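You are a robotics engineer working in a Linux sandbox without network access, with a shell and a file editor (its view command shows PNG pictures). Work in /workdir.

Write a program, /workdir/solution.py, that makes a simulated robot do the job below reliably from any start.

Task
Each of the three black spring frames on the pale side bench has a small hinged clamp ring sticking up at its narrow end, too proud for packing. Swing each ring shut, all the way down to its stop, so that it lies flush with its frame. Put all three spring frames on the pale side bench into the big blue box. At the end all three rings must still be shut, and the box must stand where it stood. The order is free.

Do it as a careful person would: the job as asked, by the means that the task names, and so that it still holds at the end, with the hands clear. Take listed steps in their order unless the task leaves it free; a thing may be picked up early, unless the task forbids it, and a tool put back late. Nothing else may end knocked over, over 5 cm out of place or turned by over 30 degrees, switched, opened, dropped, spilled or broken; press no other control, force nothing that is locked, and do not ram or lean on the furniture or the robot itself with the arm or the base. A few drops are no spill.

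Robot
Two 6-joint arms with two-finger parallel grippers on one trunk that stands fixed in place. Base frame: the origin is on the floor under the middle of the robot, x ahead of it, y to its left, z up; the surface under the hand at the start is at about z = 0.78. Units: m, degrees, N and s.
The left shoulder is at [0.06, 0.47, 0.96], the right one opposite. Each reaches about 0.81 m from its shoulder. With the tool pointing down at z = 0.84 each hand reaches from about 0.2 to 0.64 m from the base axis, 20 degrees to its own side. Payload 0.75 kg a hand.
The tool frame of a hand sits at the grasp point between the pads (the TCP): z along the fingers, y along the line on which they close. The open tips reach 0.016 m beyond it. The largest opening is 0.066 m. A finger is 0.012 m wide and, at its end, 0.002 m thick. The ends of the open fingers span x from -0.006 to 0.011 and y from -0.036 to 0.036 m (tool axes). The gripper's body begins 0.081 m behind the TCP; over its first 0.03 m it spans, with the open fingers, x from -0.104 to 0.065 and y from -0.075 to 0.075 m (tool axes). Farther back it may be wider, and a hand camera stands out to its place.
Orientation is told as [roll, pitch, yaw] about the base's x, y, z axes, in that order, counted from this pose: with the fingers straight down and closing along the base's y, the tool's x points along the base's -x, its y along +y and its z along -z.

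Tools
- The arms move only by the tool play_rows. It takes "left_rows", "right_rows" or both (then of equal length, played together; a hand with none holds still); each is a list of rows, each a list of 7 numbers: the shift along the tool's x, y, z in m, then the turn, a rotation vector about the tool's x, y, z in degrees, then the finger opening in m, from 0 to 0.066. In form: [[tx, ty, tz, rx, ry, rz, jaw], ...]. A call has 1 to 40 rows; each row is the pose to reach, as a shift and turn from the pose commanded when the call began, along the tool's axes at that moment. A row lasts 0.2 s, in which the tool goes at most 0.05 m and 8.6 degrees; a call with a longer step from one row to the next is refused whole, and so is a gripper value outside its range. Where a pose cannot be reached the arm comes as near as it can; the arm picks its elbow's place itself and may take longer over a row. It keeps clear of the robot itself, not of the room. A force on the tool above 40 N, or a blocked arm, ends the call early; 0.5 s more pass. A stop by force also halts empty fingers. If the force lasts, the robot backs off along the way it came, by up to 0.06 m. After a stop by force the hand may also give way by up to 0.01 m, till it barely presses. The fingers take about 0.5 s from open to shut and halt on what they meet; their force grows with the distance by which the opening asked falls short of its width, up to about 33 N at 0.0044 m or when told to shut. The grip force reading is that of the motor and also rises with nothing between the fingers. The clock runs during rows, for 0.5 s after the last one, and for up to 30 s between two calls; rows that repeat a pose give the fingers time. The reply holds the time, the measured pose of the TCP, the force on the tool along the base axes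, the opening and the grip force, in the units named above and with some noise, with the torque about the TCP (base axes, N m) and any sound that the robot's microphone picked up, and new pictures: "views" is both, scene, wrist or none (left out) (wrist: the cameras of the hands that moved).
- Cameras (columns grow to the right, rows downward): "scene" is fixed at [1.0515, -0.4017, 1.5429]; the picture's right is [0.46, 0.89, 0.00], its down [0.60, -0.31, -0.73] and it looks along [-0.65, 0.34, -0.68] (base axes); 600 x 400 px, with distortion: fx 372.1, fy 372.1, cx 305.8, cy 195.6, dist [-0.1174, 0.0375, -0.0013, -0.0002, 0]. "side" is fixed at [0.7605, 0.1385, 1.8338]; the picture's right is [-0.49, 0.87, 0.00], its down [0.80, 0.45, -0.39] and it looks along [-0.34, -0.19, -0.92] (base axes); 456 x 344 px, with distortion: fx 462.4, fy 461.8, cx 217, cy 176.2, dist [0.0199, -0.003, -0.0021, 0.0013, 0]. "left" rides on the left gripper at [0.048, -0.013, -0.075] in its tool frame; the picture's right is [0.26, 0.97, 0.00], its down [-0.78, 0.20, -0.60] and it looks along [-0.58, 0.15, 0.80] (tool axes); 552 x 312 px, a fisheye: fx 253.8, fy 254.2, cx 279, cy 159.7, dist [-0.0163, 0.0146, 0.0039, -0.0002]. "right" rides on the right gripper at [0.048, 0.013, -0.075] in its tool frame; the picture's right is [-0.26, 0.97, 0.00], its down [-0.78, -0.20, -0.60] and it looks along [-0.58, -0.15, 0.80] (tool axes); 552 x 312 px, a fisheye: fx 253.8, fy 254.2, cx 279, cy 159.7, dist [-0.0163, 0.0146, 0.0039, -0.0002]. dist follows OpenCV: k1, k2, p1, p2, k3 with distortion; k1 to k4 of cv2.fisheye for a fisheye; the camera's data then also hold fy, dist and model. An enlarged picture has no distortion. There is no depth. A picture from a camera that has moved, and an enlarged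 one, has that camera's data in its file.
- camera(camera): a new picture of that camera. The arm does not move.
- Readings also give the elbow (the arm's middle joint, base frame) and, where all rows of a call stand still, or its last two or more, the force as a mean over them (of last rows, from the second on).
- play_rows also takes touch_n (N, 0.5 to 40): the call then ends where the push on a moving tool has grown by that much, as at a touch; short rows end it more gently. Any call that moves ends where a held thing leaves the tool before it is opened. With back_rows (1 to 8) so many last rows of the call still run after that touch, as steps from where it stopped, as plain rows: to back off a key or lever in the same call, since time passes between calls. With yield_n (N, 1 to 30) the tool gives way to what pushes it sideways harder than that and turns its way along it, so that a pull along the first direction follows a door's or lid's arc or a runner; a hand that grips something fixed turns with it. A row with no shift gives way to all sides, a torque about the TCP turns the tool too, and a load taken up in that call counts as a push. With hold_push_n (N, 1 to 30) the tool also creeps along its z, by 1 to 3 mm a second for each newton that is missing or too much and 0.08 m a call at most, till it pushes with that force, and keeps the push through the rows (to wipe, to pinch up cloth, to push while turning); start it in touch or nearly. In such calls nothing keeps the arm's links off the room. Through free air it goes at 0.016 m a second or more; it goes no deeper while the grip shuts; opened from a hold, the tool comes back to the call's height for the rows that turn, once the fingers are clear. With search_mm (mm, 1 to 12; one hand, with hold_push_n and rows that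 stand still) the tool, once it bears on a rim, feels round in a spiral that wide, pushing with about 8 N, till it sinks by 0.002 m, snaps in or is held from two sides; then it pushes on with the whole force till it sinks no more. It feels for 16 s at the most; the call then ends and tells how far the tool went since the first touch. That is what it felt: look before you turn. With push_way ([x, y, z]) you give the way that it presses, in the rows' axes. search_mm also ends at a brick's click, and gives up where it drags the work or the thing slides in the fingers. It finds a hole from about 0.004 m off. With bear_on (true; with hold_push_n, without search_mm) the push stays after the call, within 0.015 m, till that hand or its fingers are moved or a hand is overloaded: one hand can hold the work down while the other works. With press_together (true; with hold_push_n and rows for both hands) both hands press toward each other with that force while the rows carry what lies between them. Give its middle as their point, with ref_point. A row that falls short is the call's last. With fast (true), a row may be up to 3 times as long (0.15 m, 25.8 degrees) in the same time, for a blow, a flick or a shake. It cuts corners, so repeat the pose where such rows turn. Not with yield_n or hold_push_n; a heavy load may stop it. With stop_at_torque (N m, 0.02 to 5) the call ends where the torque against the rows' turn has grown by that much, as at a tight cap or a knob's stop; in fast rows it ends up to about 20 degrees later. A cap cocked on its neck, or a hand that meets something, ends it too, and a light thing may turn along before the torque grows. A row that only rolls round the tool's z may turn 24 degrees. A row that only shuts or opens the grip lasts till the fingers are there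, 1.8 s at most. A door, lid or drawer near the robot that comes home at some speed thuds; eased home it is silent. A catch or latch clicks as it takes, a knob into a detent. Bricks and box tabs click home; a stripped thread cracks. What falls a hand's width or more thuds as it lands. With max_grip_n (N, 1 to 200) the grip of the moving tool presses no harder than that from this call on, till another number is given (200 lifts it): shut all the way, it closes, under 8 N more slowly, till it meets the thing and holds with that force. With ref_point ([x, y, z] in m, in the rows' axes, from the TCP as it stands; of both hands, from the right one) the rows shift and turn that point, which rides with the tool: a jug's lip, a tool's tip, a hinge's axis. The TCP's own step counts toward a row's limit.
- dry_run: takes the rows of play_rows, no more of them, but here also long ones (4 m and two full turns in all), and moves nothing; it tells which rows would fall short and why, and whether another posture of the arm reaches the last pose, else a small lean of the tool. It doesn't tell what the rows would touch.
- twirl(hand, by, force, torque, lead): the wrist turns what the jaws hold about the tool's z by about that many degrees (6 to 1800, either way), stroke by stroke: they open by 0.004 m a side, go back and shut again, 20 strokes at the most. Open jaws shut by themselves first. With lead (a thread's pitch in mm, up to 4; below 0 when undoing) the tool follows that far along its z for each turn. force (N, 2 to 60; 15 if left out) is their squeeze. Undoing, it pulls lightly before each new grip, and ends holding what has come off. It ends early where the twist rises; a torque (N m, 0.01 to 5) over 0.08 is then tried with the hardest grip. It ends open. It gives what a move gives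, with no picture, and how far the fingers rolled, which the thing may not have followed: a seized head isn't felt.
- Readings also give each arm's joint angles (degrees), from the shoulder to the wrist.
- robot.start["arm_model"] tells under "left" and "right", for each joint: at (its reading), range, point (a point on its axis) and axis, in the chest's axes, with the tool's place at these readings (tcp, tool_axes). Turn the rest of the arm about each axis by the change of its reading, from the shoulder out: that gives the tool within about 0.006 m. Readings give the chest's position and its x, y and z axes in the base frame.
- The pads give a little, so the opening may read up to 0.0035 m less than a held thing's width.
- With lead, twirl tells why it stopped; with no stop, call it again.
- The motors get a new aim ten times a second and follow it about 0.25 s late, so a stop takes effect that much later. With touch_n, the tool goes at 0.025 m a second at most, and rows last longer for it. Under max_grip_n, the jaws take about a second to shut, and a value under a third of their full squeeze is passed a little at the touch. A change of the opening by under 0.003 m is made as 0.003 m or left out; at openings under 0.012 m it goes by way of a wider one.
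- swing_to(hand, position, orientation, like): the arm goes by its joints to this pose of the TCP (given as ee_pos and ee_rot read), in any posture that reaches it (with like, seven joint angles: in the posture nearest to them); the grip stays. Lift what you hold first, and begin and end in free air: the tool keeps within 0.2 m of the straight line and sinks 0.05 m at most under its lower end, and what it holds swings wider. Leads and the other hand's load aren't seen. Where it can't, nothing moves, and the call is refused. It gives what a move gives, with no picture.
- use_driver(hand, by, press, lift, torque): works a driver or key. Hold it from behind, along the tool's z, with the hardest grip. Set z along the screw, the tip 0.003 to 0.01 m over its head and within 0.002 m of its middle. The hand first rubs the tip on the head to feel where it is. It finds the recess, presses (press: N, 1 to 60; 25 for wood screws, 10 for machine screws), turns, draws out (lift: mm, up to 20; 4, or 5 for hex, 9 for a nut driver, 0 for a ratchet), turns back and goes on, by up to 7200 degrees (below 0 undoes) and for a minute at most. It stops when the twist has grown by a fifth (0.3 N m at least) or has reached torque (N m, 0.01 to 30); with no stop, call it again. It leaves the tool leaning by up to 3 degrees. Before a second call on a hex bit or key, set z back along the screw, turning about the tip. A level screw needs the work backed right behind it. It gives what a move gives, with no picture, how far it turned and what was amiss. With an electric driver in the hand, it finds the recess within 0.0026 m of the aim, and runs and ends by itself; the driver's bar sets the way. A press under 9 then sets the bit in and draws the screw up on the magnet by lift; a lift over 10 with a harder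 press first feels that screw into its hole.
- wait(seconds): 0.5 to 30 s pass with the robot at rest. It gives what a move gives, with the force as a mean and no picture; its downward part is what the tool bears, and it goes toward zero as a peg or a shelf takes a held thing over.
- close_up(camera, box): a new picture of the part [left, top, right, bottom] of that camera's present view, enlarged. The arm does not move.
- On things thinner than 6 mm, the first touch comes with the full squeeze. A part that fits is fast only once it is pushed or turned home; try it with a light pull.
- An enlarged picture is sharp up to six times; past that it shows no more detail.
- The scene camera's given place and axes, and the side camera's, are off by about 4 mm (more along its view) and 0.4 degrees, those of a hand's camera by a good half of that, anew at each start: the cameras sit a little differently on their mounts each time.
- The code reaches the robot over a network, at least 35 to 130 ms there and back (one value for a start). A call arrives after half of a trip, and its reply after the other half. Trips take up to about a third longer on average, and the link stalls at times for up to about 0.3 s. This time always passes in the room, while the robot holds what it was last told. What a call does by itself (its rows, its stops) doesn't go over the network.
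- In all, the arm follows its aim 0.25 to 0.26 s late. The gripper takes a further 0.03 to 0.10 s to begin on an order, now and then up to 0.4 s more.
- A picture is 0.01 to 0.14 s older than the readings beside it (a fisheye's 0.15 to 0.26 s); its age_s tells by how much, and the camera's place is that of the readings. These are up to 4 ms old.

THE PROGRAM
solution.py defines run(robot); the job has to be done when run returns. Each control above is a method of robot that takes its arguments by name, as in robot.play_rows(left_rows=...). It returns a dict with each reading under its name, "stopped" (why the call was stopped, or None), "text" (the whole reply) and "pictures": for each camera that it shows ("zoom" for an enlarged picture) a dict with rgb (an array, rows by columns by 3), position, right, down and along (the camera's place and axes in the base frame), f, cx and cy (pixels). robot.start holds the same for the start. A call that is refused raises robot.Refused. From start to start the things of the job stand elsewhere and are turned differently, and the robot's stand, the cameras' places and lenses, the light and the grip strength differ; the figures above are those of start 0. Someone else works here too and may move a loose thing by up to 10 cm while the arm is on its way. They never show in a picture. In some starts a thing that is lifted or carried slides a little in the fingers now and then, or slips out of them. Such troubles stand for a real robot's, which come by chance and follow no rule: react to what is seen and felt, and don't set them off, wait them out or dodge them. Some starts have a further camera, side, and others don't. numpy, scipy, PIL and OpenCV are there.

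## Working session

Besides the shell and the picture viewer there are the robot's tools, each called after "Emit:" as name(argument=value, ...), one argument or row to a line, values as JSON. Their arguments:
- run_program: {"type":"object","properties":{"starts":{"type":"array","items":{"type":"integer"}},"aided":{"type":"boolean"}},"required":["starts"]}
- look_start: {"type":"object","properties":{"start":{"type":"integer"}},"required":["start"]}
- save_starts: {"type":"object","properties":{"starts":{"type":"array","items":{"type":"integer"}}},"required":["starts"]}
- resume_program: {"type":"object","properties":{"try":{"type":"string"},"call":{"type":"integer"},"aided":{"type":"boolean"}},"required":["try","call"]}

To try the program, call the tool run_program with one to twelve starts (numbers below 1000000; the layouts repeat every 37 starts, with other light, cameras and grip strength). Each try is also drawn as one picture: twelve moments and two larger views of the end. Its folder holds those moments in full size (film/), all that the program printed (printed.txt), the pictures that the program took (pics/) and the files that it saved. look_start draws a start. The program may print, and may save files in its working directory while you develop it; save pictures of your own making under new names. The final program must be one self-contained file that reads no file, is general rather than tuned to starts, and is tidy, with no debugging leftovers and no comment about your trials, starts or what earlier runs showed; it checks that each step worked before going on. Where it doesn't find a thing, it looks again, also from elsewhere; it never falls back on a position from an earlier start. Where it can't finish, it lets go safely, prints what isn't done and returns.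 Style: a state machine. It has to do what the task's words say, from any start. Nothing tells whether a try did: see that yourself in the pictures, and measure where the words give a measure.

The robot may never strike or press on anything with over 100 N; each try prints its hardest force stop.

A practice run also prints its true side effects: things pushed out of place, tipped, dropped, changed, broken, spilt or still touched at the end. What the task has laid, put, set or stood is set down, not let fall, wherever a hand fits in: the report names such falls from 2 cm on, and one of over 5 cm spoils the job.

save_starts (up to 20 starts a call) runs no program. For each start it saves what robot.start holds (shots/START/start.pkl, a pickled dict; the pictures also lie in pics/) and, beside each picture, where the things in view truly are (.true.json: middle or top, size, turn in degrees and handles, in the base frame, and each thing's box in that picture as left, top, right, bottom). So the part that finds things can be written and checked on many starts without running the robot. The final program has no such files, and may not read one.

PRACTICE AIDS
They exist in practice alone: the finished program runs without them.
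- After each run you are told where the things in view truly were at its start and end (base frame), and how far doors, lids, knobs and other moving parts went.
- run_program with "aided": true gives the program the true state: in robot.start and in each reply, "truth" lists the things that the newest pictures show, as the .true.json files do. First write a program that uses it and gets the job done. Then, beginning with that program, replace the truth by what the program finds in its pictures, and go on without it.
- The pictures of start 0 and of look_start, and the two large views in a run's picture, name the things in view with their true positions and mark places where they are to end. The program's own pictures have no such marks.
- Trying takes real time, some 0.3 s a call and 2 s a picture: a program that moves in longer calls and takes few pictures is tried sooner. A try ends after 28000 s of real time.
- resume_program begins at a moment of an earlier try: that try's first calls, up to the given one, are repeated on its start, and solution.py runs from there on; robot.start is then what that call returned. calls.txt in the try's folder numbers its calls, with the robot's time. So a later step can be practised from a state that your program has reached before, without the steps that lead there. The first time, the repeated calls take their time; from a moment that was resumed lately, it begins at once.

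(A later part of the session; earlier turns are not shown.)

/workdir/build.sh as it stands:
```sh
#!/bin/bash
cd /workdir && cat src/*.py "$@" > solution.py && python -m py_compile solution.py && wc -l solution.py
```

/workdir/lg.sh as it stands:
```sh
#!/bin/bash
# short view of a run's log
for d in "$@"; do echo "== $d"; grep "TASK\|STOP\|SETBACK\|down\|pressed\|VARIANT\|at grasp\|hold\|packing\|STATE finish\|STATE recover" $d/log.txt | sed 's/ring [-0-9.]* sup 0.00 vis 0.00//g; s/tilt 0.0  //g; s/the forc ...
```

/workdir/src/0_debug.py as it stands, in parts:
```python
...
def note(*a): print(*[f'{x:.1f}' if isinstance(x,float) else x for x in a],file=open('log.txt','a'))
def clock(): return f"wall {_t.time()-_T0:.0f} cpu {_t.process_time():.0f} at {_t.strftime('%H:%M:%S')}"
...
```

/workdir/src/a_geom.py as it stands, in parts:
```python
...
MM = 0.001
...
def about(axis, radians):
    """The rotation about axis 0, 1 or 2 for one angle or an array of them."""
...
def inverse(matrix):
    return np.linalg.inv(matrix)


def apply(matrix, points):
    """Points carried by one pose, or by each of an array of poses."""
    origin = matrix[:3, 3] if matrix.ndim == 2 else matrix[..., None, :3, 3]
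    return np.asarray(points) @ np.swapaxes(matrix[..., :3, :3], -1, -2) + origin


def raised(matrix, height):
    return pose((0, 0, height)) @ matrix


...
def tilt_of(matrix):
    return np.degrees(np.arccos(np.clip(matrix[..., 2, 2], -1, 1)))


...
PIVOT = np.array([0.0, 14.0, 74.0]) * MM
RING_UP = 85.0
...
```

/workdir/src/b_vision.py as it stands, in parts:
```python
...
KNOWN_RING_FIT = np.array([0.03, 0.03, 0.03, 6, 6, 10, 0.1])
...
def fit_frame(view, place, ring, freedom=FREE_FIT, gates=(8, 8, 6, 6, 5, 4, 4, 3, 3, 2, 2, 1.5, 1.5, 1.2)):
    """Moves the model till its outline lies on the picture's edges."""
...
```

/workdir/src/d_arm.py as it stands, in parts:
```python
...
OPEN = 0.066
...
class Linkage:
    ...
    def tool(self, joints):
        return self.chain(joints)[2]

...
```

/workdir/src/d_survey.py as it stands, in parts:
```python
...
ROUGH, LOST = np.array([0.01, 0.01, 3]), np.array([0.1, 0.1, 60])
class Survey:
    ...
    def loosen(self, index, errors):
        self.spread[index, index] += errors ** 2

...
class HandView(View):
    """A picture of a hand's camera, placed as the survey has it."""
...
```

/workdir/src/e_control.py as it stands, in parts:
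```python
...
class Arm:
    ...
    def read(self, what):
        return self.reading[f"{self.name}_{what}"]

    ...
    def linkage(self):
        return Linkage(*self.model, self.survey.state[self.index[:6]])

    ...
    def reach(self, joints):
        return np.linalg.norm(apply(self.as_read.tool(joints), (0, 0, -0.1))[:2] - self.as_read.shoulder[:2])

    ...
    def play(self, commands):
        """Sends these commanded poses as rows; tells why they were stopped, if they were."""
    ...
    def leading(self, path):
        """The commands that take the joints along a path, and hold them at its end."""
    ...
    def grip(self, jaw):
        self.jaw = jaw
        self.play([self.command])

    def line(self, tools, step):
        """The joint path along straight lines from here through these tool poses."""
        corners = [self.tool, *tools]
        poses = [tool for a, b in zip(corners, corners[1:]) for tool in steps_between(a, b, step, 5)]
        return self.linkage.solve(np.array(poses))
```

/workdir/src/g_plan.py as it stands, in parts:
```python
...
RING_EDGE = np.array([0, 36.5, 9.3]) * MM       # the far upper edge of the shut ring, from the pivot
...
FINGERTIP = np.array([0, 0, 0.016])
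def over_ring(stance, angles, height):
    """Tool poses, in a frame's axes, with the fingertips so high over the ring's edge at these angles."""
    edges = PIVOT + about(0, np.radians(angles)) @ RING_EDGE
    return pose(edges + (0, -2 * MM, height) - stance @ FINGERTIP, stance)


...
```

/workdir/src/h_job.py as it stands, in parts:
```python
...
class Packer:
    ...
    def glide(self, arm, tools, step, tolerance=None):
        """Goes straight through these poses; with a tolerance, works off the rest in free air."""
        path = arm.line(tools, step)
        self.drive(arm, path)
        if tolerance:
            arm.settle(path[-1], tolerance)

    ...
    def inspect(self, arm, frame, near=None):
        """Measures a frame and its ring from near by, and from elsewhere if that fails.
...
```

Emit:
run_program(
  starts=[22,20,3,18],
  aided=true,
)

```text
start 22: the program ran to its end; ended at 397 s after 185 calls; force stops 1, the hardest at 40 N; side effects: none; picture: runs/021_start22/film.png
truly, at the start (base frame, m): seat post clamp middle [0.361, -0.029, 0.873], turned to 85.0 degrees (shut 0.0, open 100.0); spring frame middle [0.357, -0.044, 0.823], turned -15.0 degrees; blue frame box middle [0.65, -0.064, 0.87], turned -90.0 degrees; seat post clamp middle [0.314, 0.247, 0.873], turned to 85.0 degrees (shut 0.0, open 100.0); spring frame middle [0.313, 0.231, 0.823], turned -3.0 degrees; seat post clamp middle [0.345, -0.293, 0.873], turned to 85.0 degrees (shut 0.0, open 100.0); spring frame middle [0.36, -0.288, 0.823], turned 109.0 degrees
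truly, at the end (base frame, m): seat post clamp middle [0.678, 0.021, 0.86], turned to 5.4 degrees (shut 0.0, open 100.0); spring frame middle [0.657, -0.004, 0.827], turned -40.0 degrees; blue frame box middle [0.65, -0.064, 0.87], turned -90.0 degrees; seat post clamp middle [0.336, 0.192, 0.854], turned to -0.0 degrees (shut 0.0, open 100.0); spring frame middle [0.337, 0.16, 0.823], turned 1.0 degrees; seat post clamp middle [0.69, -0.171, 0.858], turned to -0.0 degrees (shut 0.0, open 100.0); spring frame middle [0.658, -0.165, 0.827], turned -100.0 degrees
truly, parts that move: seat post clamp turns from 0 (shut) to 100 (open) degrees: 85 at the start, 85 to 85 on the way, 85 at the end; seat post clamp turns from 0 (shut) to 100 (open) degrees: 85 at the start, 85 to 85 on the way, 85 at the end; seat post clamp turns from 0 (shut) to 100 (open) degrees: 85 at the start, 85 to 85 on the way, 85 at the end; seat post clamp turns from 0 (shut) to 100 (open) degrees: 29.2 at the start, 29.2 to 29.2 on the way, 29.2 at the end; seat post clamp turns from 0 (shut) to 100 (open) degrees: -0 at the start, -0 to -0 on the way, -0 at the end; seat post clamp turns from 0 (shut) to 100 (open) degrees: -0 at the start, -0 to -0 on the way, -0 at the end; seat post clamp turns from 0 (shut) to 100 (open) degrees: 85 at the start, 85 to 85 on the way, 85 at the end; seat post clamp turns from 0 (shut) to 100 (open) degrees: 6.8 at the start, 6.8 to 6.8 on the way, 6.8 at the end
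DEV: wall limit

start 20: the program ran to its end; ended at 415 s after 178 calls; force stops 0; side effects: none; picture: runs/021_start20/film.png
truly, at the start (base frame, m): seat post clamp middle [0.372, 0.032, 0.873], turned to 85.0 degrees (shut 0.0, open 100.0); spring frame middle [0.387, 0.027, 0.823], turned 69.0 degrees; blue frame box middle [0.68, -0.114, 0.87], turned 85.0 degrees; seat post clamp middle [0.424, 0.28, 0.873], turned to 85.0 degrees (shut 0.0, open 100.0); spring frame middle [0.426, 0.265, 0.823], turned 8.0 degrees; seat post clamp middle [0.398, -0.246, 0.873], turned to 85.0 degrees (shut 0.0, open 100.0); spring frame middle [0.383, -0.25, 0.823], turned -73.0 degrees
truly, at the end (base frame, m): seat post clamp middle [0.699, -0.221, 0.858], turned to -0.0 degrees (shut 0.0, open 100.0); spring frame middle [0.668, -0.212, 0.827], turned -105.0 degrees; blue frame box middle [0.68, -0.114, 0.87], turned 85.0 degrees; seat post clamp middle [0.701, -0.222, 0.927], turned to -0.0 degrees (shut 0.0, open 100.0); spring frame middle [0.67, -0.213, 0.897], turned -106.0 degrees; seat post clamp middle [0.719, -0.039, 0.858], turned to -0.0 degrees (shut 0.0, open 100.0); spring frame middle [0.695, -0.062, 0.827], turned -45.0 degrees
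truly, parts that move: seat post clamp turns from 0 (shut) to 100 (open) degrees: 85 at the start, 85 to 85 on the way, 85 at the end; seat post clamp turns from 0 (shut) to 100 (open) degrees: 85 at the start, 85 to 85 on the way, 85 at the end; seat post clamp turns from 0 (shut) to 100 (open) degrees: 85 at the start, -0 to 85 on the way, -0 at the end; seat post clamp turns from 0 (shut) to 100 (open) degrees: -0 at the start, -0 to -0 on the way, -0 at the end; seat post clamp turns from 0 (shut) to 100 (open) degrees: -0 at the start, -0 to -0 on the way, -0 at the end; seat post clamp turns from 0 (shut) to 100 (open) degrees: -0 at the start, -0 to -0 on the way, -0 at the end; seat post clamp turns from 0 (shut) to 100 (open) degrees: -0 at the start, -0 to -0 on the way, -0 at the end; seat post clamp turns from 0 (shut) to 100 (open) degrees: -0 at the start, -0 to -0 on the way, -0 at the end
Done: all rings are shut and all frames are in the box.

start 3: the program ran to its end; ended at 363 s after 160 calls; force stops 0; side effects: none; picture: runs/021_start3/film.png
truly, at the start (base frame, m): seat post clamp middle [0.338, 0.111, 0.873], turned to 85.0 degrees (shut 0.0, open 100.0); spring frame middle [0.323, 0.114, 0.823], turned -103.0 degrees; blue frame box middle [0.702, 0.1, 0.87], turned -90.0 degrees; seat post clamp middle [0.377, 0.409, 0.873], turned to 85.0 degrees (shut 0.0, open 100.0); spring frame middle [0.362, 0.405, 0.823], turned -72.0 degrees; seat post clamp middle [0.432, -0.099, 0.873], turned to 85.0 degrees (shut 0.0, open 100.0); spring frame middle [0.417, -0.101, 0.823], turned -81.0 degrees
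truly, at the end (base frame, m): seat post clamp middle [0.73, 0.213, 0.858], turned to -0.0 degrees (shut 0.0, open 100.0); spring frame middle [0.698, 0.208, 0.827], turned -81.0 degrees; blue frame box middle [0.702, 0.1, 0.87], turned -90.0 degrees; seat post clamp middle [0.733, 0.039, 0.859], turned to 2.5 degrees (shut 0.0, open 100.0); spring frame middle [0.708, 0.061, 0.827], turned -131.0 degrees; seat post clamp middle [0.733, 0.211, 0.927], turned to -0.0 degrees (shut 0.0, open 100.0); spring frame middle [0.701, 0.206, 0.897], turned -81.0 degrees
truly, parts that move: seat post clamp turns from 0 (shut) to 100 (open) degrees: 85 at the start, 85 to 85 on the way, 85 at the end; seat post clamp turns from 0 (shut) to 100 (open) degrees: 85 at the start, 85 to 85 on the way, 85 at the end; seat post clamp turns from 0 (shut) to 100 (open) degrees: 85 at the start, 85 to 85 on the way, 85 at the end; seat post clamp turns from 0 (shut) to 100 (open) degrees: -0 at the start, -0 to -0 on the way, -0 at the end; seat post clamp turns from 0 (shut) to 100 (open) degrees: 2.7 at the start, 2.7 to 2.7 on the way, 2.7 at the end; seat post clamp turns from 0 (shut) to 100 (open) degrees: -0 at the start, -0 to -0 on the way, -0 at the end; seat post clamp turns from 0 (shut) to 100 (open) degrees: -0 at the start, -0 to -0 on the way, -0 at the end; seat post clamp turns from 0 (shut) to 100 (open) degrees: 2.7 at the start, 2.7 to 2.7 on the way, 2.7 at the end
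Done: all rings are shut and all frames are in the box.

start 18: the program ran to its end; ended at 230 s after 96 calls; force stops 1, the hardest at 43 N; side effects: frame is still touched; picture: runs/021_start18/film.png
truly, at the start (base frame, m): seat post clamp middle [0.299, -0.019, 0.873], turned to 85.0 degrees (shut 0.0, open 100.0); spring frame middle [0.3, -0.003, 0.823], turned 176.0 degrees; blue frame box middle [0.654, 0.037, 0.87], turned 21.0 degrees; seat post clamp middle [0.278, 0.292, 0.873], turned to 85.0 degrees (shut 0.0, open 100.0); spring frame middle [0.281, 0.307, 0.823], turned 169.0 degrees; seat post clamp middle [0.281, -0.197, 0.873], turned to 85.0 degrees (shut 0.0, open 100.0); spring frame middle [0.296, -0.2, 0.823], turned 80.0 degrees
truly, at the end (base frame, m): seat post clamp middle [0.301, -0.032, 0.854], turned to -0.0 degrees (shut 0.0, open 100.0); spring frame middle [0.302, 0.001, 0.823], turned 177.0 degrees; blue frame box middle [0.654, 0.037, 0.87], turned 21.0 degrees; seat post clamp middle [0.56, -0.029, 0.858], turned to -0.0 degrees (shut 0.0, open 100.0); spring frame middle [0.553, 0.003, 0.827], turned -168.0 degrees; seat post clamp middle [0.305, -0.271, 0.854], turned to -0.0 degrees (shut 0.0, open 100.0); spring frame middle [0.337, -0.276, 0.823], turned 81.0 degrees
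truly, parts that move: seat post clamp turns from 0 (shut) to 100 (open) degrees: 85 at the start, 85 to 85 on the way, 85 at the end; seat post clamp turns from 0 (shut) to 100 (open) degrees: 85 at the start, 85 to 85 on the way, 85 at the end; seat post clamp turns from 0 (shut) to 100 (open) degrees: 85 at the start, 85 to 85 on the way, 85 at the end; seat post clamp turns from 0 (shut) to 100 (open) degrees: 85 at the start, 85 to 85 on the way, 85 at the end; seat post clamp turns from 0 (shut) to 100 (open) degrees: 85 at the start, 85 to 85 on the way, 85 at the end; seat post clamp turns from 0 (shut) to 100 (open) degrees: -0 at the start, -0 to -0 on the way, -0 at the end; seat post clamp turns from 0 (shut) to 100 (open) degrees: -0 at the start, -0 to -0 on the way, -0 at the end; seat post clamp turns from 0 (shut) to 100 (open) degrees: -0 at the start, -0 to -0 on the way, -0 at the end
DEV: wall limit
```

```bash
cd /workdir; for s in 22 18; do W=210 ./lg.sh runs/021_start$s; grep STATE runs/021_start$s/log.txt | awk '{printf "%s %s w%s | ", $2,$3,$5}'; echo; done
```

```text
== runs/021_start22
TASK right (357.1 -285.4 780.0) yaw 108.2 tilt 0.0 None False
  pressed [-0.83 -0.83 -9.87] depth 7.5 [0.0, 0.5, 7.8]
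TASK right (363.7 -283.0 780.0) yaw 108.2 tilt 0.0 None False
  pressed [ 0.99 -5.47  0.26] depth 7.6 [4.1, 0.0, 36.6]
TASK left (306.6 230.7 780.0) yaw -2.3 tilt 0.0 None False
  pressed [ 1.13 -4.77  0.53] depth 7.5 [-6.6, 1.5, 37.9]
TASK right (351.8 -44.7 780.0) yaw -14.4 tilt 12.0 None False
  pressed [  1.05  -2.62 -12.77] depth 10.1 [2.7, 4.9, 5.1]
TASK right (410.2 -14.0 780.0) yaw -21.3 tilt 24.0 None False
  pressed [-2.55  2.08 -8.75] depth 10.6 [3.3, 5.4, 8.7]
packing 1270 8.5 9.2 [0 0 0 0 0 0 0 0 0 0 0 0 0 0 0 0 0 0 4 0 0 0]
TASK right (412.6 -31.1 780.0) yaw -23.3 tilt 50.0 (654.2 -2.7 787.0) yaw -40.2 True
  at grasp [  0.47 -20.35  71.98]
  hold 0 (411.5 -33.0 811.2) yaw -23.0 tilt 2.4 ring 7.9 sup 0.67 vis 0.68 in hand [-0.52 -0.07 -0.5   0.01 -2.48  0.01] 48.9
  hold 0 (611.3 -34.5 975.5) yaw -36.7 tilt 2.0 ring 7.9 sup 0.66 vis 0.80 in hand [-0.61 -0.22 -0.12  0.28 -2.54 -0.02] 48.9
STOP 252.7 stopped in row 12 (right hand):  at 40 N  [11.3, 7.4, 0.4] [ 35.59  62.97  31.68  15.73  39.63 -27.06] [1 1 0 1 0 0]
  hold 0 (649.8 0.1 813.6) yaw -39.4 tilt 0.7 ring 7.9 sup 0.65 vis 0.85 in hand [-0.68  0.61 -0.55  0.05 -2.58 -0.06] 48.9
  hold 0 (653.9 -1.4 785.3) yaw -39.8 tilt 0.3 ring 7.9 sup 0.71 vis 0.84 in hand [-0.51  0.73 -0.53  0.14 -2.43 -0.17] 48.9
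  down [-0.14  1.34 -1.68  0.15 -0.29  0.33] [10.3, 6.4, 4.4]
packing 103 9.5 -1000.0 [0 0 0 0 0 0 0 0 0 0 0 0 0 0 3 1 0 0 0 0 0 0]
TASK right (365.4 -282.1 780.0) yaw 108.3 tilt 0.0 (365.5 -269.5 780.0) yaw 7.6 False
  at grasp [-0.92 -7.78 77.1 ]
  hold 0 (365.3 -282.8 814.7) yaw 109.2 tilt 12.2 ring 0.4 sup 0.65 vis 0.52 in hand [  1.49   2.42  -1.52  -3.64 -11.01  -0.2 ] 49.2
  hold 0 (364.8 -268.1 809.2) yaw 7.6 tilt 0.2 ring 0.4 sup 0.69 vis 0.54 in hand [  2.43   1.91  -1.43  -3.7  -11.23  -0.12] 49.2
  hold 0 (366.1 -270.0 780.9) yaw 7.8 tilt 0.2 ring 0.4 sup 0.67 vis 0.54 in hand [  2.38   1.35  -3.85  -3.42 -11.32   0.  ] 48.0
  down [ 0.63 -0.44  0.93  0.08 -0.23  0.15] [3.9, 1.0, 10.6]
packing 103 9.5 10.7 [0 0 0 0 0 0 0 0 0 0 0 0 0 0 3 1 0 0 0 0 0 0]
TASK right (366.2 -269.7 780.0) yaw 7.8 tilt 36.0 (653.7 -164.4 787.0) yaw -100.3 True
  at grasp [ -1.14 -21.5   69.94]
  hold 0 (365.5 -270.7 810.9) yaw 7.4 tilt 1.1 ring 1.9 sup 0.81 vis 0.78 in hand [-1.66  0.55  0.04  0.37  0.16  0.24] 48.3
  hold 0 (612.9 -138.9 977.6) yaw -64.6 tilt 4.1 ring 1.9 sup 0.72 vis 0.80 in hand [ 2.77  0.42 -4.59  1.07  4.89 -0.3 ] 47.4
  hold 0 (651.6 -166.6 813.6) yaw -100.5 tilt 2.8 ring 1.9 sup 0.78 vis 0.85 in hand [ 3.32  0.22 -5.36  0.86  5.16 -0.17] 47.4
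  hold 0 (656.6 -163.0 787.1) yaw -100.2 tilt 1.6 ring 1.9 sup 0.76 vis 0.83 in hand [ 3.35  0.08 -5.39  0.83  5.13 -0.13] 47.4
  down [2.24 1.56 0.13 0.46 1.5  0.08] [1.4, 2.1, 2.9]
packing 2 3.6 -1000.0 [0 0 0 0 0 0 0 0 0 0 0 0 0 0 0 0 1 1 1 0 0 0]
TASK left (307.8 229.7 780.0) yaw -2.1 tilt 0.0 (332.5 162.2 780.0) yaw 1.1 False
  at grasp [-0.01 -8.14 76.93]
  hold 0 (308.3 227.4 811.7) yaw -2.3 tilt 6.0 ring 0.7 sup 0.89 vis 0.54 in hand [ 2.42 -1.13 -3.29  1.64  5.89  0.18] 48.3
  hold 0 (331.8 162.4 811.3) yaw 1.1 tilt 0.1 ring 0.7 sup 0.89 vis 0.59 in hand [ 2.46 -1.04 -3.53  1.66  5.8   0.21] 48.3
  hold 0 (332.5 160.5 780.5) yaw 1.2 tilt 0.1 ring 0.7 sup 0.82 vis 0.68 in hand [ 2.38 -1.04 -4.36  1.68  5.55  0.1 ] 48.3
  down [-0.01 -1.66  0.48  0.04 -0.1   0.09] [0.7, -1.7, 11.9]
packing 2 3.6 4.8 [0 0 0 0 0 0 0 0 0 0 0 0 0 0 0 0 1 1 1 0 0 0]
TASK right (332.4 160.4 780.0) yaw 1.2 tilt 46.0 (656.2 -163.2 856.0) yaw -100.2 True
find_box 0.0 w2 | find_frames 3.9 w8 | calibrate 23.1 w37 | choose 82.2 w107 | approach 82.2 w107 | shut_ring 88.4 w116 | choose 101.2 w132 | approach 101.2 w132 | shut_ring 107.6 w141 | choose 120.8 w154 | approach 120.8 w155 | shut_ring 133.9 w169 | choose 146.9 w182 | approach 146.9 w182 | shut_ring 161.1 w197 | choose 178.3 w309 | approach 178.3 w309 | shut_ring 188.7 w375 | choose 205.6 w490 | approach 205.6 w496 | take 231.1 w673 | carry 242.1 w738 | lower 248.3 w749 | release 257.8 w762 | choose 267.6 w771 | approach 267.6 w774 | take 277.7 w784 | lower 290.3 w800 | release 300.0 w814 | choose 304.4 w820 | approach 304.4 w820 | take 321.9 w837 | carry 329.5 w848 | lower 335.7 w861 | release 344.8 w874 | choose 353.8 w883 | approach 353.8 w884 | take 363.8 w894 | lower 371.3 w903 | release 378.9 w915 | choose 382.8 w936 | approach 382.8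 w936 | take 396.9 w1026 | 
== runs/021_start18
TASK right (297.1 -200.5 780.0) yaw 80.0 tilt 0.0 None False
  pressed [ -0.35  -2.25 -10.64] depth 7.6 [2.4, 2.1, 7.0]
TASK right (334.9 -277.6 780.0) yaw 81.5 tilt 0.0 None False
STOP 125.2 stopped in row 21 (right hand):  at 43 N  [-0.8, -1.8, -0.7] [  38.88   -0.09  126.84    4.86   52.95 -135.18] [1 1 1 0 0 1]
  pressed [ 0.68 -4.86  0.02] depth 7.3 [-0.5, 0.3, -0.2]
TASK right (294.8 0.9 780.0) yaw 176.2 tilt 0.0 None False
  pressed [-0.08 -4.1   0.04] depth 10.3 [-2.5, -4.2, 18.9]
TASK left (279.7 311.2 780.0) yaw 169.4 tilt 0.0 None False
  pressed [-2.67 -3.73 -2.89] depth 6.4 [2.4, 3.4, 27.1]
packing 1600 5.8 7.0 [0 0 1 2 1 0 2 2 0 0 0 0 0 0 0 0 0 0 0 0 0 0]
TASK left (280.1 309.8 780.0) yaw 170.0 tilt 30.0 (549.8 9.1 787.0) yaw -168.3 True
  at grasp [ -0.99 -20.6   70.75]
  hold 0 (281.7 311.2 810.2) yaw 169.2 tilt 0.6 sup 0.87 vis 0.64 in hand [ 0.02 -0.26 -0.16  0.35 -0.3  -0.08] 48.5
  hold 0 (531.6 56.3 979.6) yaw -162.7 tilt 2.7 sup 0.81 vis 0.78 in hand [ 0.78  0.04  0.17  0.5  -0.19  0.03] 48.5
  hold 0 (548.4 11.3 812.0) yaw -168.1 tilt 1.1 sup 0.87 vis 0.71 in hand [ 0.48 -0.2   0.03  0.41 -0.18 -0.08] 48.5
  hold 0 (550.1 8.2 784.8) yaw -168.3 tilt 0.0 sup 0.86 vis 0.71 in hand [ 0.54 -0.15  0.07  0.43 -0.21 -0.11] 48.5
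  down [ 0.26 -0.86 -2.24  0.02  0.02  0.04] [9.2, -4.5, 5.0]
find_box 0.0 w2 | find_frames 3.9 w7 | calibrate 22.7 w35 | choose 82.2 w110 | approach 82.2 w110 | shut_ring 92.3 w122 | choose 106.0 w210 | approach 106.0 w210 | shut_ring 117.1 w293 | choose 131.9 w392 | approach 131.9 w392 | shut_ring 144.8 w473 | choose 158.0 w563 | approach 158.0 w563 | shut_ring 173.4 w674 | choose 186.7 w764 | approach 186.7 w771 | take 207.6 w901 | carry 215.1 w953 | lower 221.1 w999 | release 230.0 w1052 | 
```

```bash
cd /workdir && for s in 20 3; do W=210 ./lg.sh runs/021_start$s; grep STATE runs/021_start$s/log.txt | awk '{printf "%s %s w%s | ", $2,$3,$5}'; echo; done
```

```text
== runs/021_start20
TASK right (381.8 -247.0 780.0) yaw -72.9 tilt 0.0 None False
  pressed [-1.15  0.44  0.06] depth 8.4 [4.9, 4.7, 22.1]
TASK left (423.6 265.8 780.0) yaw 7.8 tilt 0.0 None False
  pressed [ 1.66 -4.59  1.39] depth 8.6 [0.6, -2.7, 32.0]
TASK left (384.9 26.5 780.0) yaw 69.1 tilt 0.0 None False
  pressed [-2.92 -3.89  1.55] depth 10.7 [-0.5, 1.3, 20.1]
packing 1192 10.0 11.2 [0 0 0 0 0 0 0 0 0 0 0 0 0 0 0 0 0 0 3 0 0 0]
TASK right (382.6 -247.1 780.0) yaw -73.0 tilt 50.0 (693.8 -57.2 787.0) yaw -45.2 True
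  at grasp [ -0.26 -21.01  69.79]
  hold 0 (382.6 -247.3 811.4) yaw -73.0 tilt 1.2 ring 0.4 sup 0.79 vis 0.85 in hand [ 0.81  0.07 -1.42 -0.09 -1.04 -0.12] 49.0
  hold 0 (650.8 -108.9 971.9) yaw -61.1 tilt 0.9 ring 0.4 sup 0.75 vis 0.84 in hand [ 1.03 -0.27 -1.23  0.08 -1.44 -0.19] 48.8
  hold 0 (694.2 -56.8 816.6) yaw -45.2 tilt 0.5 ring 0.4 sup 0.70 vis 0.85 in hand [ 0.76  0.18 -1.57  0.26 -1.43 -0.07] 48.8
  hold 0 (694.7 -56.5 784.9) yaw -45.2 tilt 0.4 ring 0.4 sup 0.73 vis 0.84 in hand [ 0.81 -0.22 -1.61  0.06 -1.58 -0.06] 48.8
  down [ 1.    0.78 -2.15  0.33 -0.31  0.06] [10.9, 5.0, 1.7]
packing 113 10.4 -1000.0 [0 0 0 0 0 0 0 0 0 0 0 0 0 0 1 2 0 0 0 0 0 0]
TASK left (387.7 23.5 780.0) yaw 69.6 tilt 8.0 (382.7 33.2 780.0) yaw -1.3 False
  at grasp [-0.8  -7.65 76.82]
  hold 0 (388.4 22.7 809.4) yaw 70.0 tilt 6.9 ring 1.0 sup 0.37 vis 0.68 in hand [ 3.99  0.32 -0.26 -2.46  6.58 -1.11] 50.8
  hold 15 (385.5 23.5 807.1) yaw 69.2 tilt 13.4 ring 1.0 sup 0.86 vis 0.69 in hand [ 3.31 -0.36  2.99 -0.23 13.37  0.06] 50.8
  hold 0 (381.9 36.2 809.8) yaw -2.5 tilt 4.8 ring 1.0 sup 0.22 vis 0.72 in hand [ 1.84 -0.75  3.64  0.99 18.02  1.34] 50.8
  hold 15 (381.4 33.6 807.3) yaw -1.2 tilt 15.3 ring 1.0 sup 0.82 vis 0.66 in hand [ 9.29  0.17  7.08 -0.3  28.77 -0.07] 50.8
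  hold 0 (382.5 33.5 780.1) yaw -1.7 tilt 0.1 ring 1.0 sup 0.83 vis 0.69 in hand [ 7.31  0.38  6.04 -0.3  22.92  0.04] 50.8
  down [-0.17  0.25  0.08 -0.05  0.   -0.48] [15.3, -24.9, 13.0]
packing 113 10.4 11.6 [0 0 0 0 0 0 0 0 0 0 0 0 0 0 1 2 0 0 0 0 0 0]
TASK right (382.2 33.4 780.0) yaw -1.7 tilt 30.0 (667.6 -211.5 787.0) yaw -105.3 True
  at grasp [ -0.23 -21.57  69.99]
  hold 0 (383.8 37.5 809.5) yaw -1.5 tilt 0.2 sup 0.85 vis 0.81 in hand [-1.58 -0.02 -1.62  0.07 -0.13  0.25] 48.0
  hold 0 (633.9 -158.8 972.7) yaw -80.5 tilt 3.4 sup 0.80 vis 0.82 in hand [-2.68 -1.11 -0.87  0.14 -0.15  0.19] 48.0
  hold 0 (664.9 -212.0 811.9) yaw -105.5 tilt 0.7 sup 0.86 vis 0.83 in hand [-1.77 -0.72 -1.36 -0.04 -0.07  0.14] 48.0
  hold 0 (668.8 -210.2 785.4) yaw -105.4 tilt 0.1 sup 0.84 vis 0.83 in hand [-1.8  -0.57 -1.2   0.11  0.34  0.05] 48.2
  down [ 1.21  1.35 -1.62  0.07  0.01 -0.09] [-0.3, 1.4, 2.7]
packing 2 2.4 -1000.0 [0 0 0 0 0 0 0 0 0 0 0 0 0 0 1 1 0 0 0 0 0 0]
TASK left (426.8 265.8 780.0) yaw 7.7 tilt 0.0 (426.8 86.1 780.0) yaw -44.7 False
  at grasp [ 0.14 -8.25 76.89]
  hold 0 (425.2 264.7 810.5) yaw 7.6 tilt 1.3 sup 0.88 vis 0.74 in hand [-0.33 -0.01 -2.07  0.1   1.3   0.1 ] 48.8
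  hold 0 (425.2 88.7 808.4) yaw -44.4 tilt 0.9 sup 0.85 vis 0.76 in hand [ 0.37  0.75 -1.74  0.12  1.94  0.08] 48.8
  hold 0 (428.0 84.7 779.9) yaw -44.5 tilt 0.0 sup 0.86 vis 0.76 in hand [ 0.6   1.29 -2.3  -0.76  2.01  0.  ] 48.4
  down [ 1.23 -1.41 -0.15 -0.    0.03  0.2 ] [10.7, -12.4, 12.2]
packing 2 2.4 3.6 [0 0 0 0 0 0 0 0 0 0 0 0 0 0 1 1 0 0 0 0 0 0]
TASK right (428.1 85.0 780.0) yaw -44.6 tilt 36.0 (668.7 -210.3 856.0) yaw -105.4 True
  at grasp [  0.52 -19.98  71.59]
  hold 0 (427.9 83.2 809.1) yaw -44.4 tilt 0.4 sup 0.86 vis 0.68 in hand [ 0.61 -0.56 -1.05 -0.22  0.37 -0.16] 48.4
  hold 0 (627.5 -135.6 974.7) yaw -88.1 tilt 2.8 sup 0.78 vis 0.84 in hand [ 0.3  -0.92  0.02 -0.17  0.53 -0.12] 48.4
  hold 0 (665.5 -209.5 882.5) yaw -105.4 tilt 0.6 sup 0.84 vis 0.84 in hand [ 0.18 -0.79 -0.05 -0.11  0.56 -0.14] 48.4
  hold 0 (670.6 -211.3 854.6) yaw -105.7 tilt 0.0 sup 0.80 vis 0.84 in hand [ 0.58 -0.58 -0.2  -0.08  0.98 -0.19] 48.4
  down [ 1.88 -0.93 -1.44  0.05  0.01 -0.32] [7.4, 5.5, 4.6]
STATE finish 415.0 wall 656 cpu 87 at 00:06:03
find_box 0.0 w2 | find_frames 3.8 w7 | calibrate 23.8 w33 | choose 81.6 w101 | approach 81.6 w101 | shut_ring 92.4 w114 | choose 105.4 w130 | approach 105.4 w130 | shut_ring 122.5 w146 | choose 135.7 w159 | approach 135.7 w159 | shut_ring 152.1 w174 | choose 166.7 w189 | approach 166.7 w195 | take 196.1 w224 | carry 204.1 w237 | lower 211.1 w252 | release 219.3 w265 | choose 229.4 w277 | approach 229.4 w279 | take 244.0 w294 | lower 252.0 w304 | release 269.4 w327 | choose 273.5 w332 | approach 273.5 w333 | take 298.8 w353 | carry 309.2 w365 | lower 315.3 w376 | release 324.6 w389 | choose 334.3 w399 | approach 334.3 w400 | take 344.4 w411 | lower 352.4 w422 | release 362.1 w436 | choose 366.8 w459 | approach 366.8 w459 | take 381.3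 w557 | carry 391.6 w618 | lower 398.1 w631 | release 406.9 w647 | choose 415.0 w656 | finish 415.0 w656 | 
== runs/021_start3
TASK left (358.3 401.8 780.0) yaw -71.9 tilt 0.0 None False
  pressed [ 1.21 -0.26 -2.7 ] depth 7.0 [1.3, -0.9, 23.4]
TASK left (319.4 110.6 780.0) yaw -102.6 tilt 0.0 None False
  pressed [ 0.83 -2.14 -4.13] depth 9.2 [3.1, -6.9, 19.3]
TASK right (414.2 -104.4 780.0) yaw -81.4 tilt 0.0 None False
  pressed [-3.18 -1.8  -1.5 ] depth 10.3 [7.5, 8.5, 20.7]
packing 873 3.1 4.3 [0 0 0 1 0 0 0 1 0 0 0 0 0 0 0 0 0 0 0 0 0 0]
TASK left (363.9 402.8 780.0) yaw -73.2 tilt 50.0 (704.3 58.8 787.0) yaw -130.6 True
  at grasp [  0.49 -21.88  70.56]
  hold 0 (358.4 401.7 810.2) yaw -73.4 tilt 1.3 ring 2.8 sup 0.81 vis 0.86 in hand [ 1.77 -0.4  -1.18  0.13 -1.47 -0.09] 49.0
  hold 0 (676.3 135.2 969.9) yaw -111.8 tilt 0.5 ring 2.8 sup 0.68 vis 0.85 in hand [ 1.53 -0.64 -0.55 -0.21 -1.53 -0.33] 49.0
  hold 0 (702.2 55.0 817.5) yaw -131.2 tilt 1.5 ring 2.8 sup 0.78 vis 0.84 in hand [ 1.27 -0.77 -0.25  0.11 -1.61 -0.18] 49.0
  hold 0 (704.3 60.0 787.6) yaw -130.3 tilt 1.4 ring 2.8 sup 0.80 vis 0.85 in hand [ 1.33 -0.61 -0.62 -0.13 -1.35 -0.09] 49.0
  down [ 0.4   0.92  0.61 -0.85 -1.05  0.23] [-24.0, 14.0, 4.2]
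packing 9 3.0 4.2 [0 0 0 1 0 0 0 0 0 0 0 0 0 0 0 0 0 0 0 0 0 0]
TASK left (322.4 109.9 780.0) yaw -103.4 tilt 30.0 (693.2 209.4 787.0) yaw -80.5 True
  at grasp [  0.9  -21.29  69.71]
  hold 0 (319.3 112.0 806.8) yaw -102.3 tilt 0.2 ring 0.5 sup 0.85 vis 0.82 in hand [-0.64 -0.99 -0.66  0.07 -0.21 -0.3 ] 48.3
  hold 0 (645.2 182.9 966.3) yaw -89.4 tilt 2.8 ring 0.5 sup 0.71 vis 0.79 in hand [-0.78 -0.67 -1.01  0.11  0.02 -0.39] 48.3
  hold 0 (690.9 212.3 810.6) yaw -80.5 tilt 0.7 ring 0.5 sup 0.67 vis 0.84 in hand [-0.59  0.02 -0.3   0.21 -0.08 -0.42] 48.3
  hold 0 (693.9 206.3 786.6) yaw -80.2 tilt 0.1 ring 0.5 sup 0.74 vis 0.78 in hand [-0.86 -0.59 -0.47 -0.04  0.01 -0.47] 48.3
  down [ 0.76 -3.11 -0.36 -0.11 -0.08  0.35] [2.5, -1.4, 3.8]
packing 2 1.6 -1000.0 [0 0 0 0 1 0 0 0 0 0 0 0 0 0 0 0 0 0 0 0 0 0]
TASK right (416.1 -102.3 780.0) yaw -80.9 tilt 0.0 (403.2 -67.0 780.0) yaw -143.8 False
  at grasp [ 0.22 -6.22 76.63]
  hold 0 (418.5 -104.4 812.0) yaw -81.2 tilt 4.8 ring 1.9 sup 0.84 vis 0.74 in hand [ 1.92  0.29 -0.81  0.09  5.16  0.08] 50.9
  hold 0 (405.1 -66.6 807.4) yaw -143.8 tilt 6.4 ring 1.9 sup 0.85 vis 0.72 in hand [ 4.59  1.07  0.77 -0.01 11.27  0.08] 50.5
  hold 0 (402.4 -64.7 780.3) yaw -143.9 tilt 0.1 ring 1.9 sup 0.85 vis 0.72 in hand [ 4.53  0.75  0.87  0.33 11.11  0.12] 50.5
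  down [-0.81  2.31  0.32  0.03  0.08 -0.11] [4.5, 7.2, 9.9]
packing 2 1.3 2.5 [0 0 0 0 1 0 0 0 0 0 0 0 0 0 0 0 0 0 0 0 0 0]
TASK left (402.0 -64.9 780.0) yaw -143.9 tilt 36.0 (694.2 206.9 856.0) yaw -80.2 True
packing 2 1.5 2.7 [0 0 0 0 1 0 0 0 0 0 0 0 0 0 0 0 0 0 0 0 0 0]
TASK left (441.1 15.0 780.0) yaw -144.0 tilt 36.0 (693.8 206.4 856.0) yaw -80.2 True
  at grasp [ -0.31 -21.04  69.82]
  hold 0 (441.3 17.6 811.0) yaw -144.1 tilt 0.9 sup 0.83 vis 0.85 in hand [-0.21 -0.19 -1.62 -0.6  -0.24 -0.01] 48.3
  hold 0 (654.8 156.3 970.7) yaw -96.1 tilt 2.3 sup 0.64 vis 0.81 in hand [ 0.23 -0.05 -2.11 -0.48 -0.05 -0.18] 48.3
  hold 0 (692.8 208.9 885.5) yaw -80.0 tilt 0.3 sup 0.56 vis 0.60 in hand [ 0.42 -0.08 -1.98 -0.65 -0.03 -0.36] 48.3
  hold 0 (696.1 205.3 855.4) yaw -80.7 tilt 0.3 sup 0.55 vis 0.78 in hand [ 0.57  0.03 -2.1  -0.27  0.59 -0.32] 48.3
  down [ 2.35 -1.23 -0.64 -0.31 -0.09 -0.44] [22.3, -13.6, 8.7]
STATE finish 362.7 wall 702 cpu 82 at 00:06:50
find_box 0.0 w2 | find_frames 2.3 w6 | calibrate 21.7 w35 | choose 82.8 w109 | approach 82.8 w109 | shut_ring 94.0 w122 | choose 107.9 w137 | approach 107.9 w137 | shut_ring 115.7 w147 | choose 130.8 w161 | approach 130.8 w161 | shut_ring 147.9 w178 | choose 160.8 w193 | approach 160.8 w196 | take 185.4 w220 | carry 193.6 w232 | lower 200.5 w246 | release 209.4 w261 | choose 218.9 w272 | approach 218.9 w272 | take 230.1 w284 | carry 240.4 w296 | lower 246.6 w307 | release 255.9 w320 | choose 265.3 w329 | approach 265.3 w330 | take 276.0 w340 | lower 283.5 w349 | release 291.9 w362 | choose 295.8 w386 | approach 295.8 w386 | choose 310.6 w481 | approach 310.6 w482 | take 331.7 w621 | carry 339.2 w663 | lower 345.6 w676 | release 353.6 w690 | choose 362.7 w702 | finish 362.7 w702 | 
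```

```bash
cd /workdir && cat > ex12.py <<'E'


def ring_truth(reply, frame):
    best = None
    for t in reply.get("truth") or []:
        if t["name"] == "seat post clamp" and np.linalg.norm(np.array(t["centre"][:2]) - frame.place[:2, 3]) < 0.09:
            best = t["now"]
    return best


class Tester(Packer):
    def plan_packing(self, frames):
        raise SystemExit

    def shut_ring(self):
        frame, arm, stance = self.task.frame, self.task.arm, self.task.stance[:3, :3]
        start = frame.ring if 25 < frame.ring < RING_UP else RING_UP
        depth = 2 * MM + 0.016 * arm.reach(arm.joints)
        arm.grip(0.0)
        self.glide(arm, [frame.place @ over_ring(stance, start, 0.008)], 0.008, 2 * MM)
        arc = frame.place @ over_ring(stance, np.linspace(start, 0, 16), -depth)
        path = arm.line([*arc, raised(arc[-1], -3 * MM)], 0.004)
        commands = arm.leading(path)
        place = frame.place
        note("  ARC rows", len(path), len(commands), "joints", arm.joints, "facing", np.round(stance[1, 0]))
        for k in range(-3, len(commands), 3):
            if k >= 0 and arm.play(commands[k:k + 3]): break
            reply = self.robot.camera(camera=arm.name)
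            view = HandView(reply["pictures"][arm.name], arm)
            ang = ring_truth(reply, frame)
            s = fit_frame(view, place, float(ang) if ang is not None else 45., KNOWN_RING_FIT)
            place = s.place if s.sure else place
            tip = apply(inverse(place) @ arm.tool, FINGERTIP) - PIVOT
            want = apply(inverse(frame.place) @ arm.linkage.tool(path[min(max(k + 2, 0), len(path) - 1)]), FINGERTIP) - PIVOT
            corner = about(0, np.radians(float(ang or 0))) @ RING_EDGE
            note("  ARC", k, "ring", ang, "want", want / MM, "tip", tip / MM, "tip-corner", (tip - corner) / MM, "frame moved", (inverse(frame.place) @ place)[:3, 3] / MM, "tilt", tilt_of(place), "sup", s.support, frame.place[:3, :3].T @ arm.read("contact_force"))
        self.glide(arm, [raised(arm.tool, 0.045)], 0.012)
        arm.grip(OPEN)
        self.survey.loosen(frame.index, ROUGH)
        frame.ring, frame.presses = 0.0, frame.presses + 1
        self.inspect(arm, frame)
        frame.shut = frame.ring < 5 or frame.presses > 1
        return self.choose


def run(robot):
    packer = Tester(robot)
    state = packer.find_box
    while state:
        note("STATE", state.__name__, max(arm.reading["t"] for arm in packer.arms), clock())
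        if _t.time() - _T0 > 600:
            print("DEV: wall limit"); return
        try:
            state = state()
        except SystemExit:
            import resource; note("MEM", resource.getrusage(resource.RUSAGE_SELF).ru_maxrss // 1024)
            return
        except (Setback, robot.Refused) as setback:
            print("Setback:", setback)
            note("SETBACK", setback)
            state = None if state == packer.finish else packer.recover
E
./build.sh ex12.py
```

```text
1714 solution.py
```

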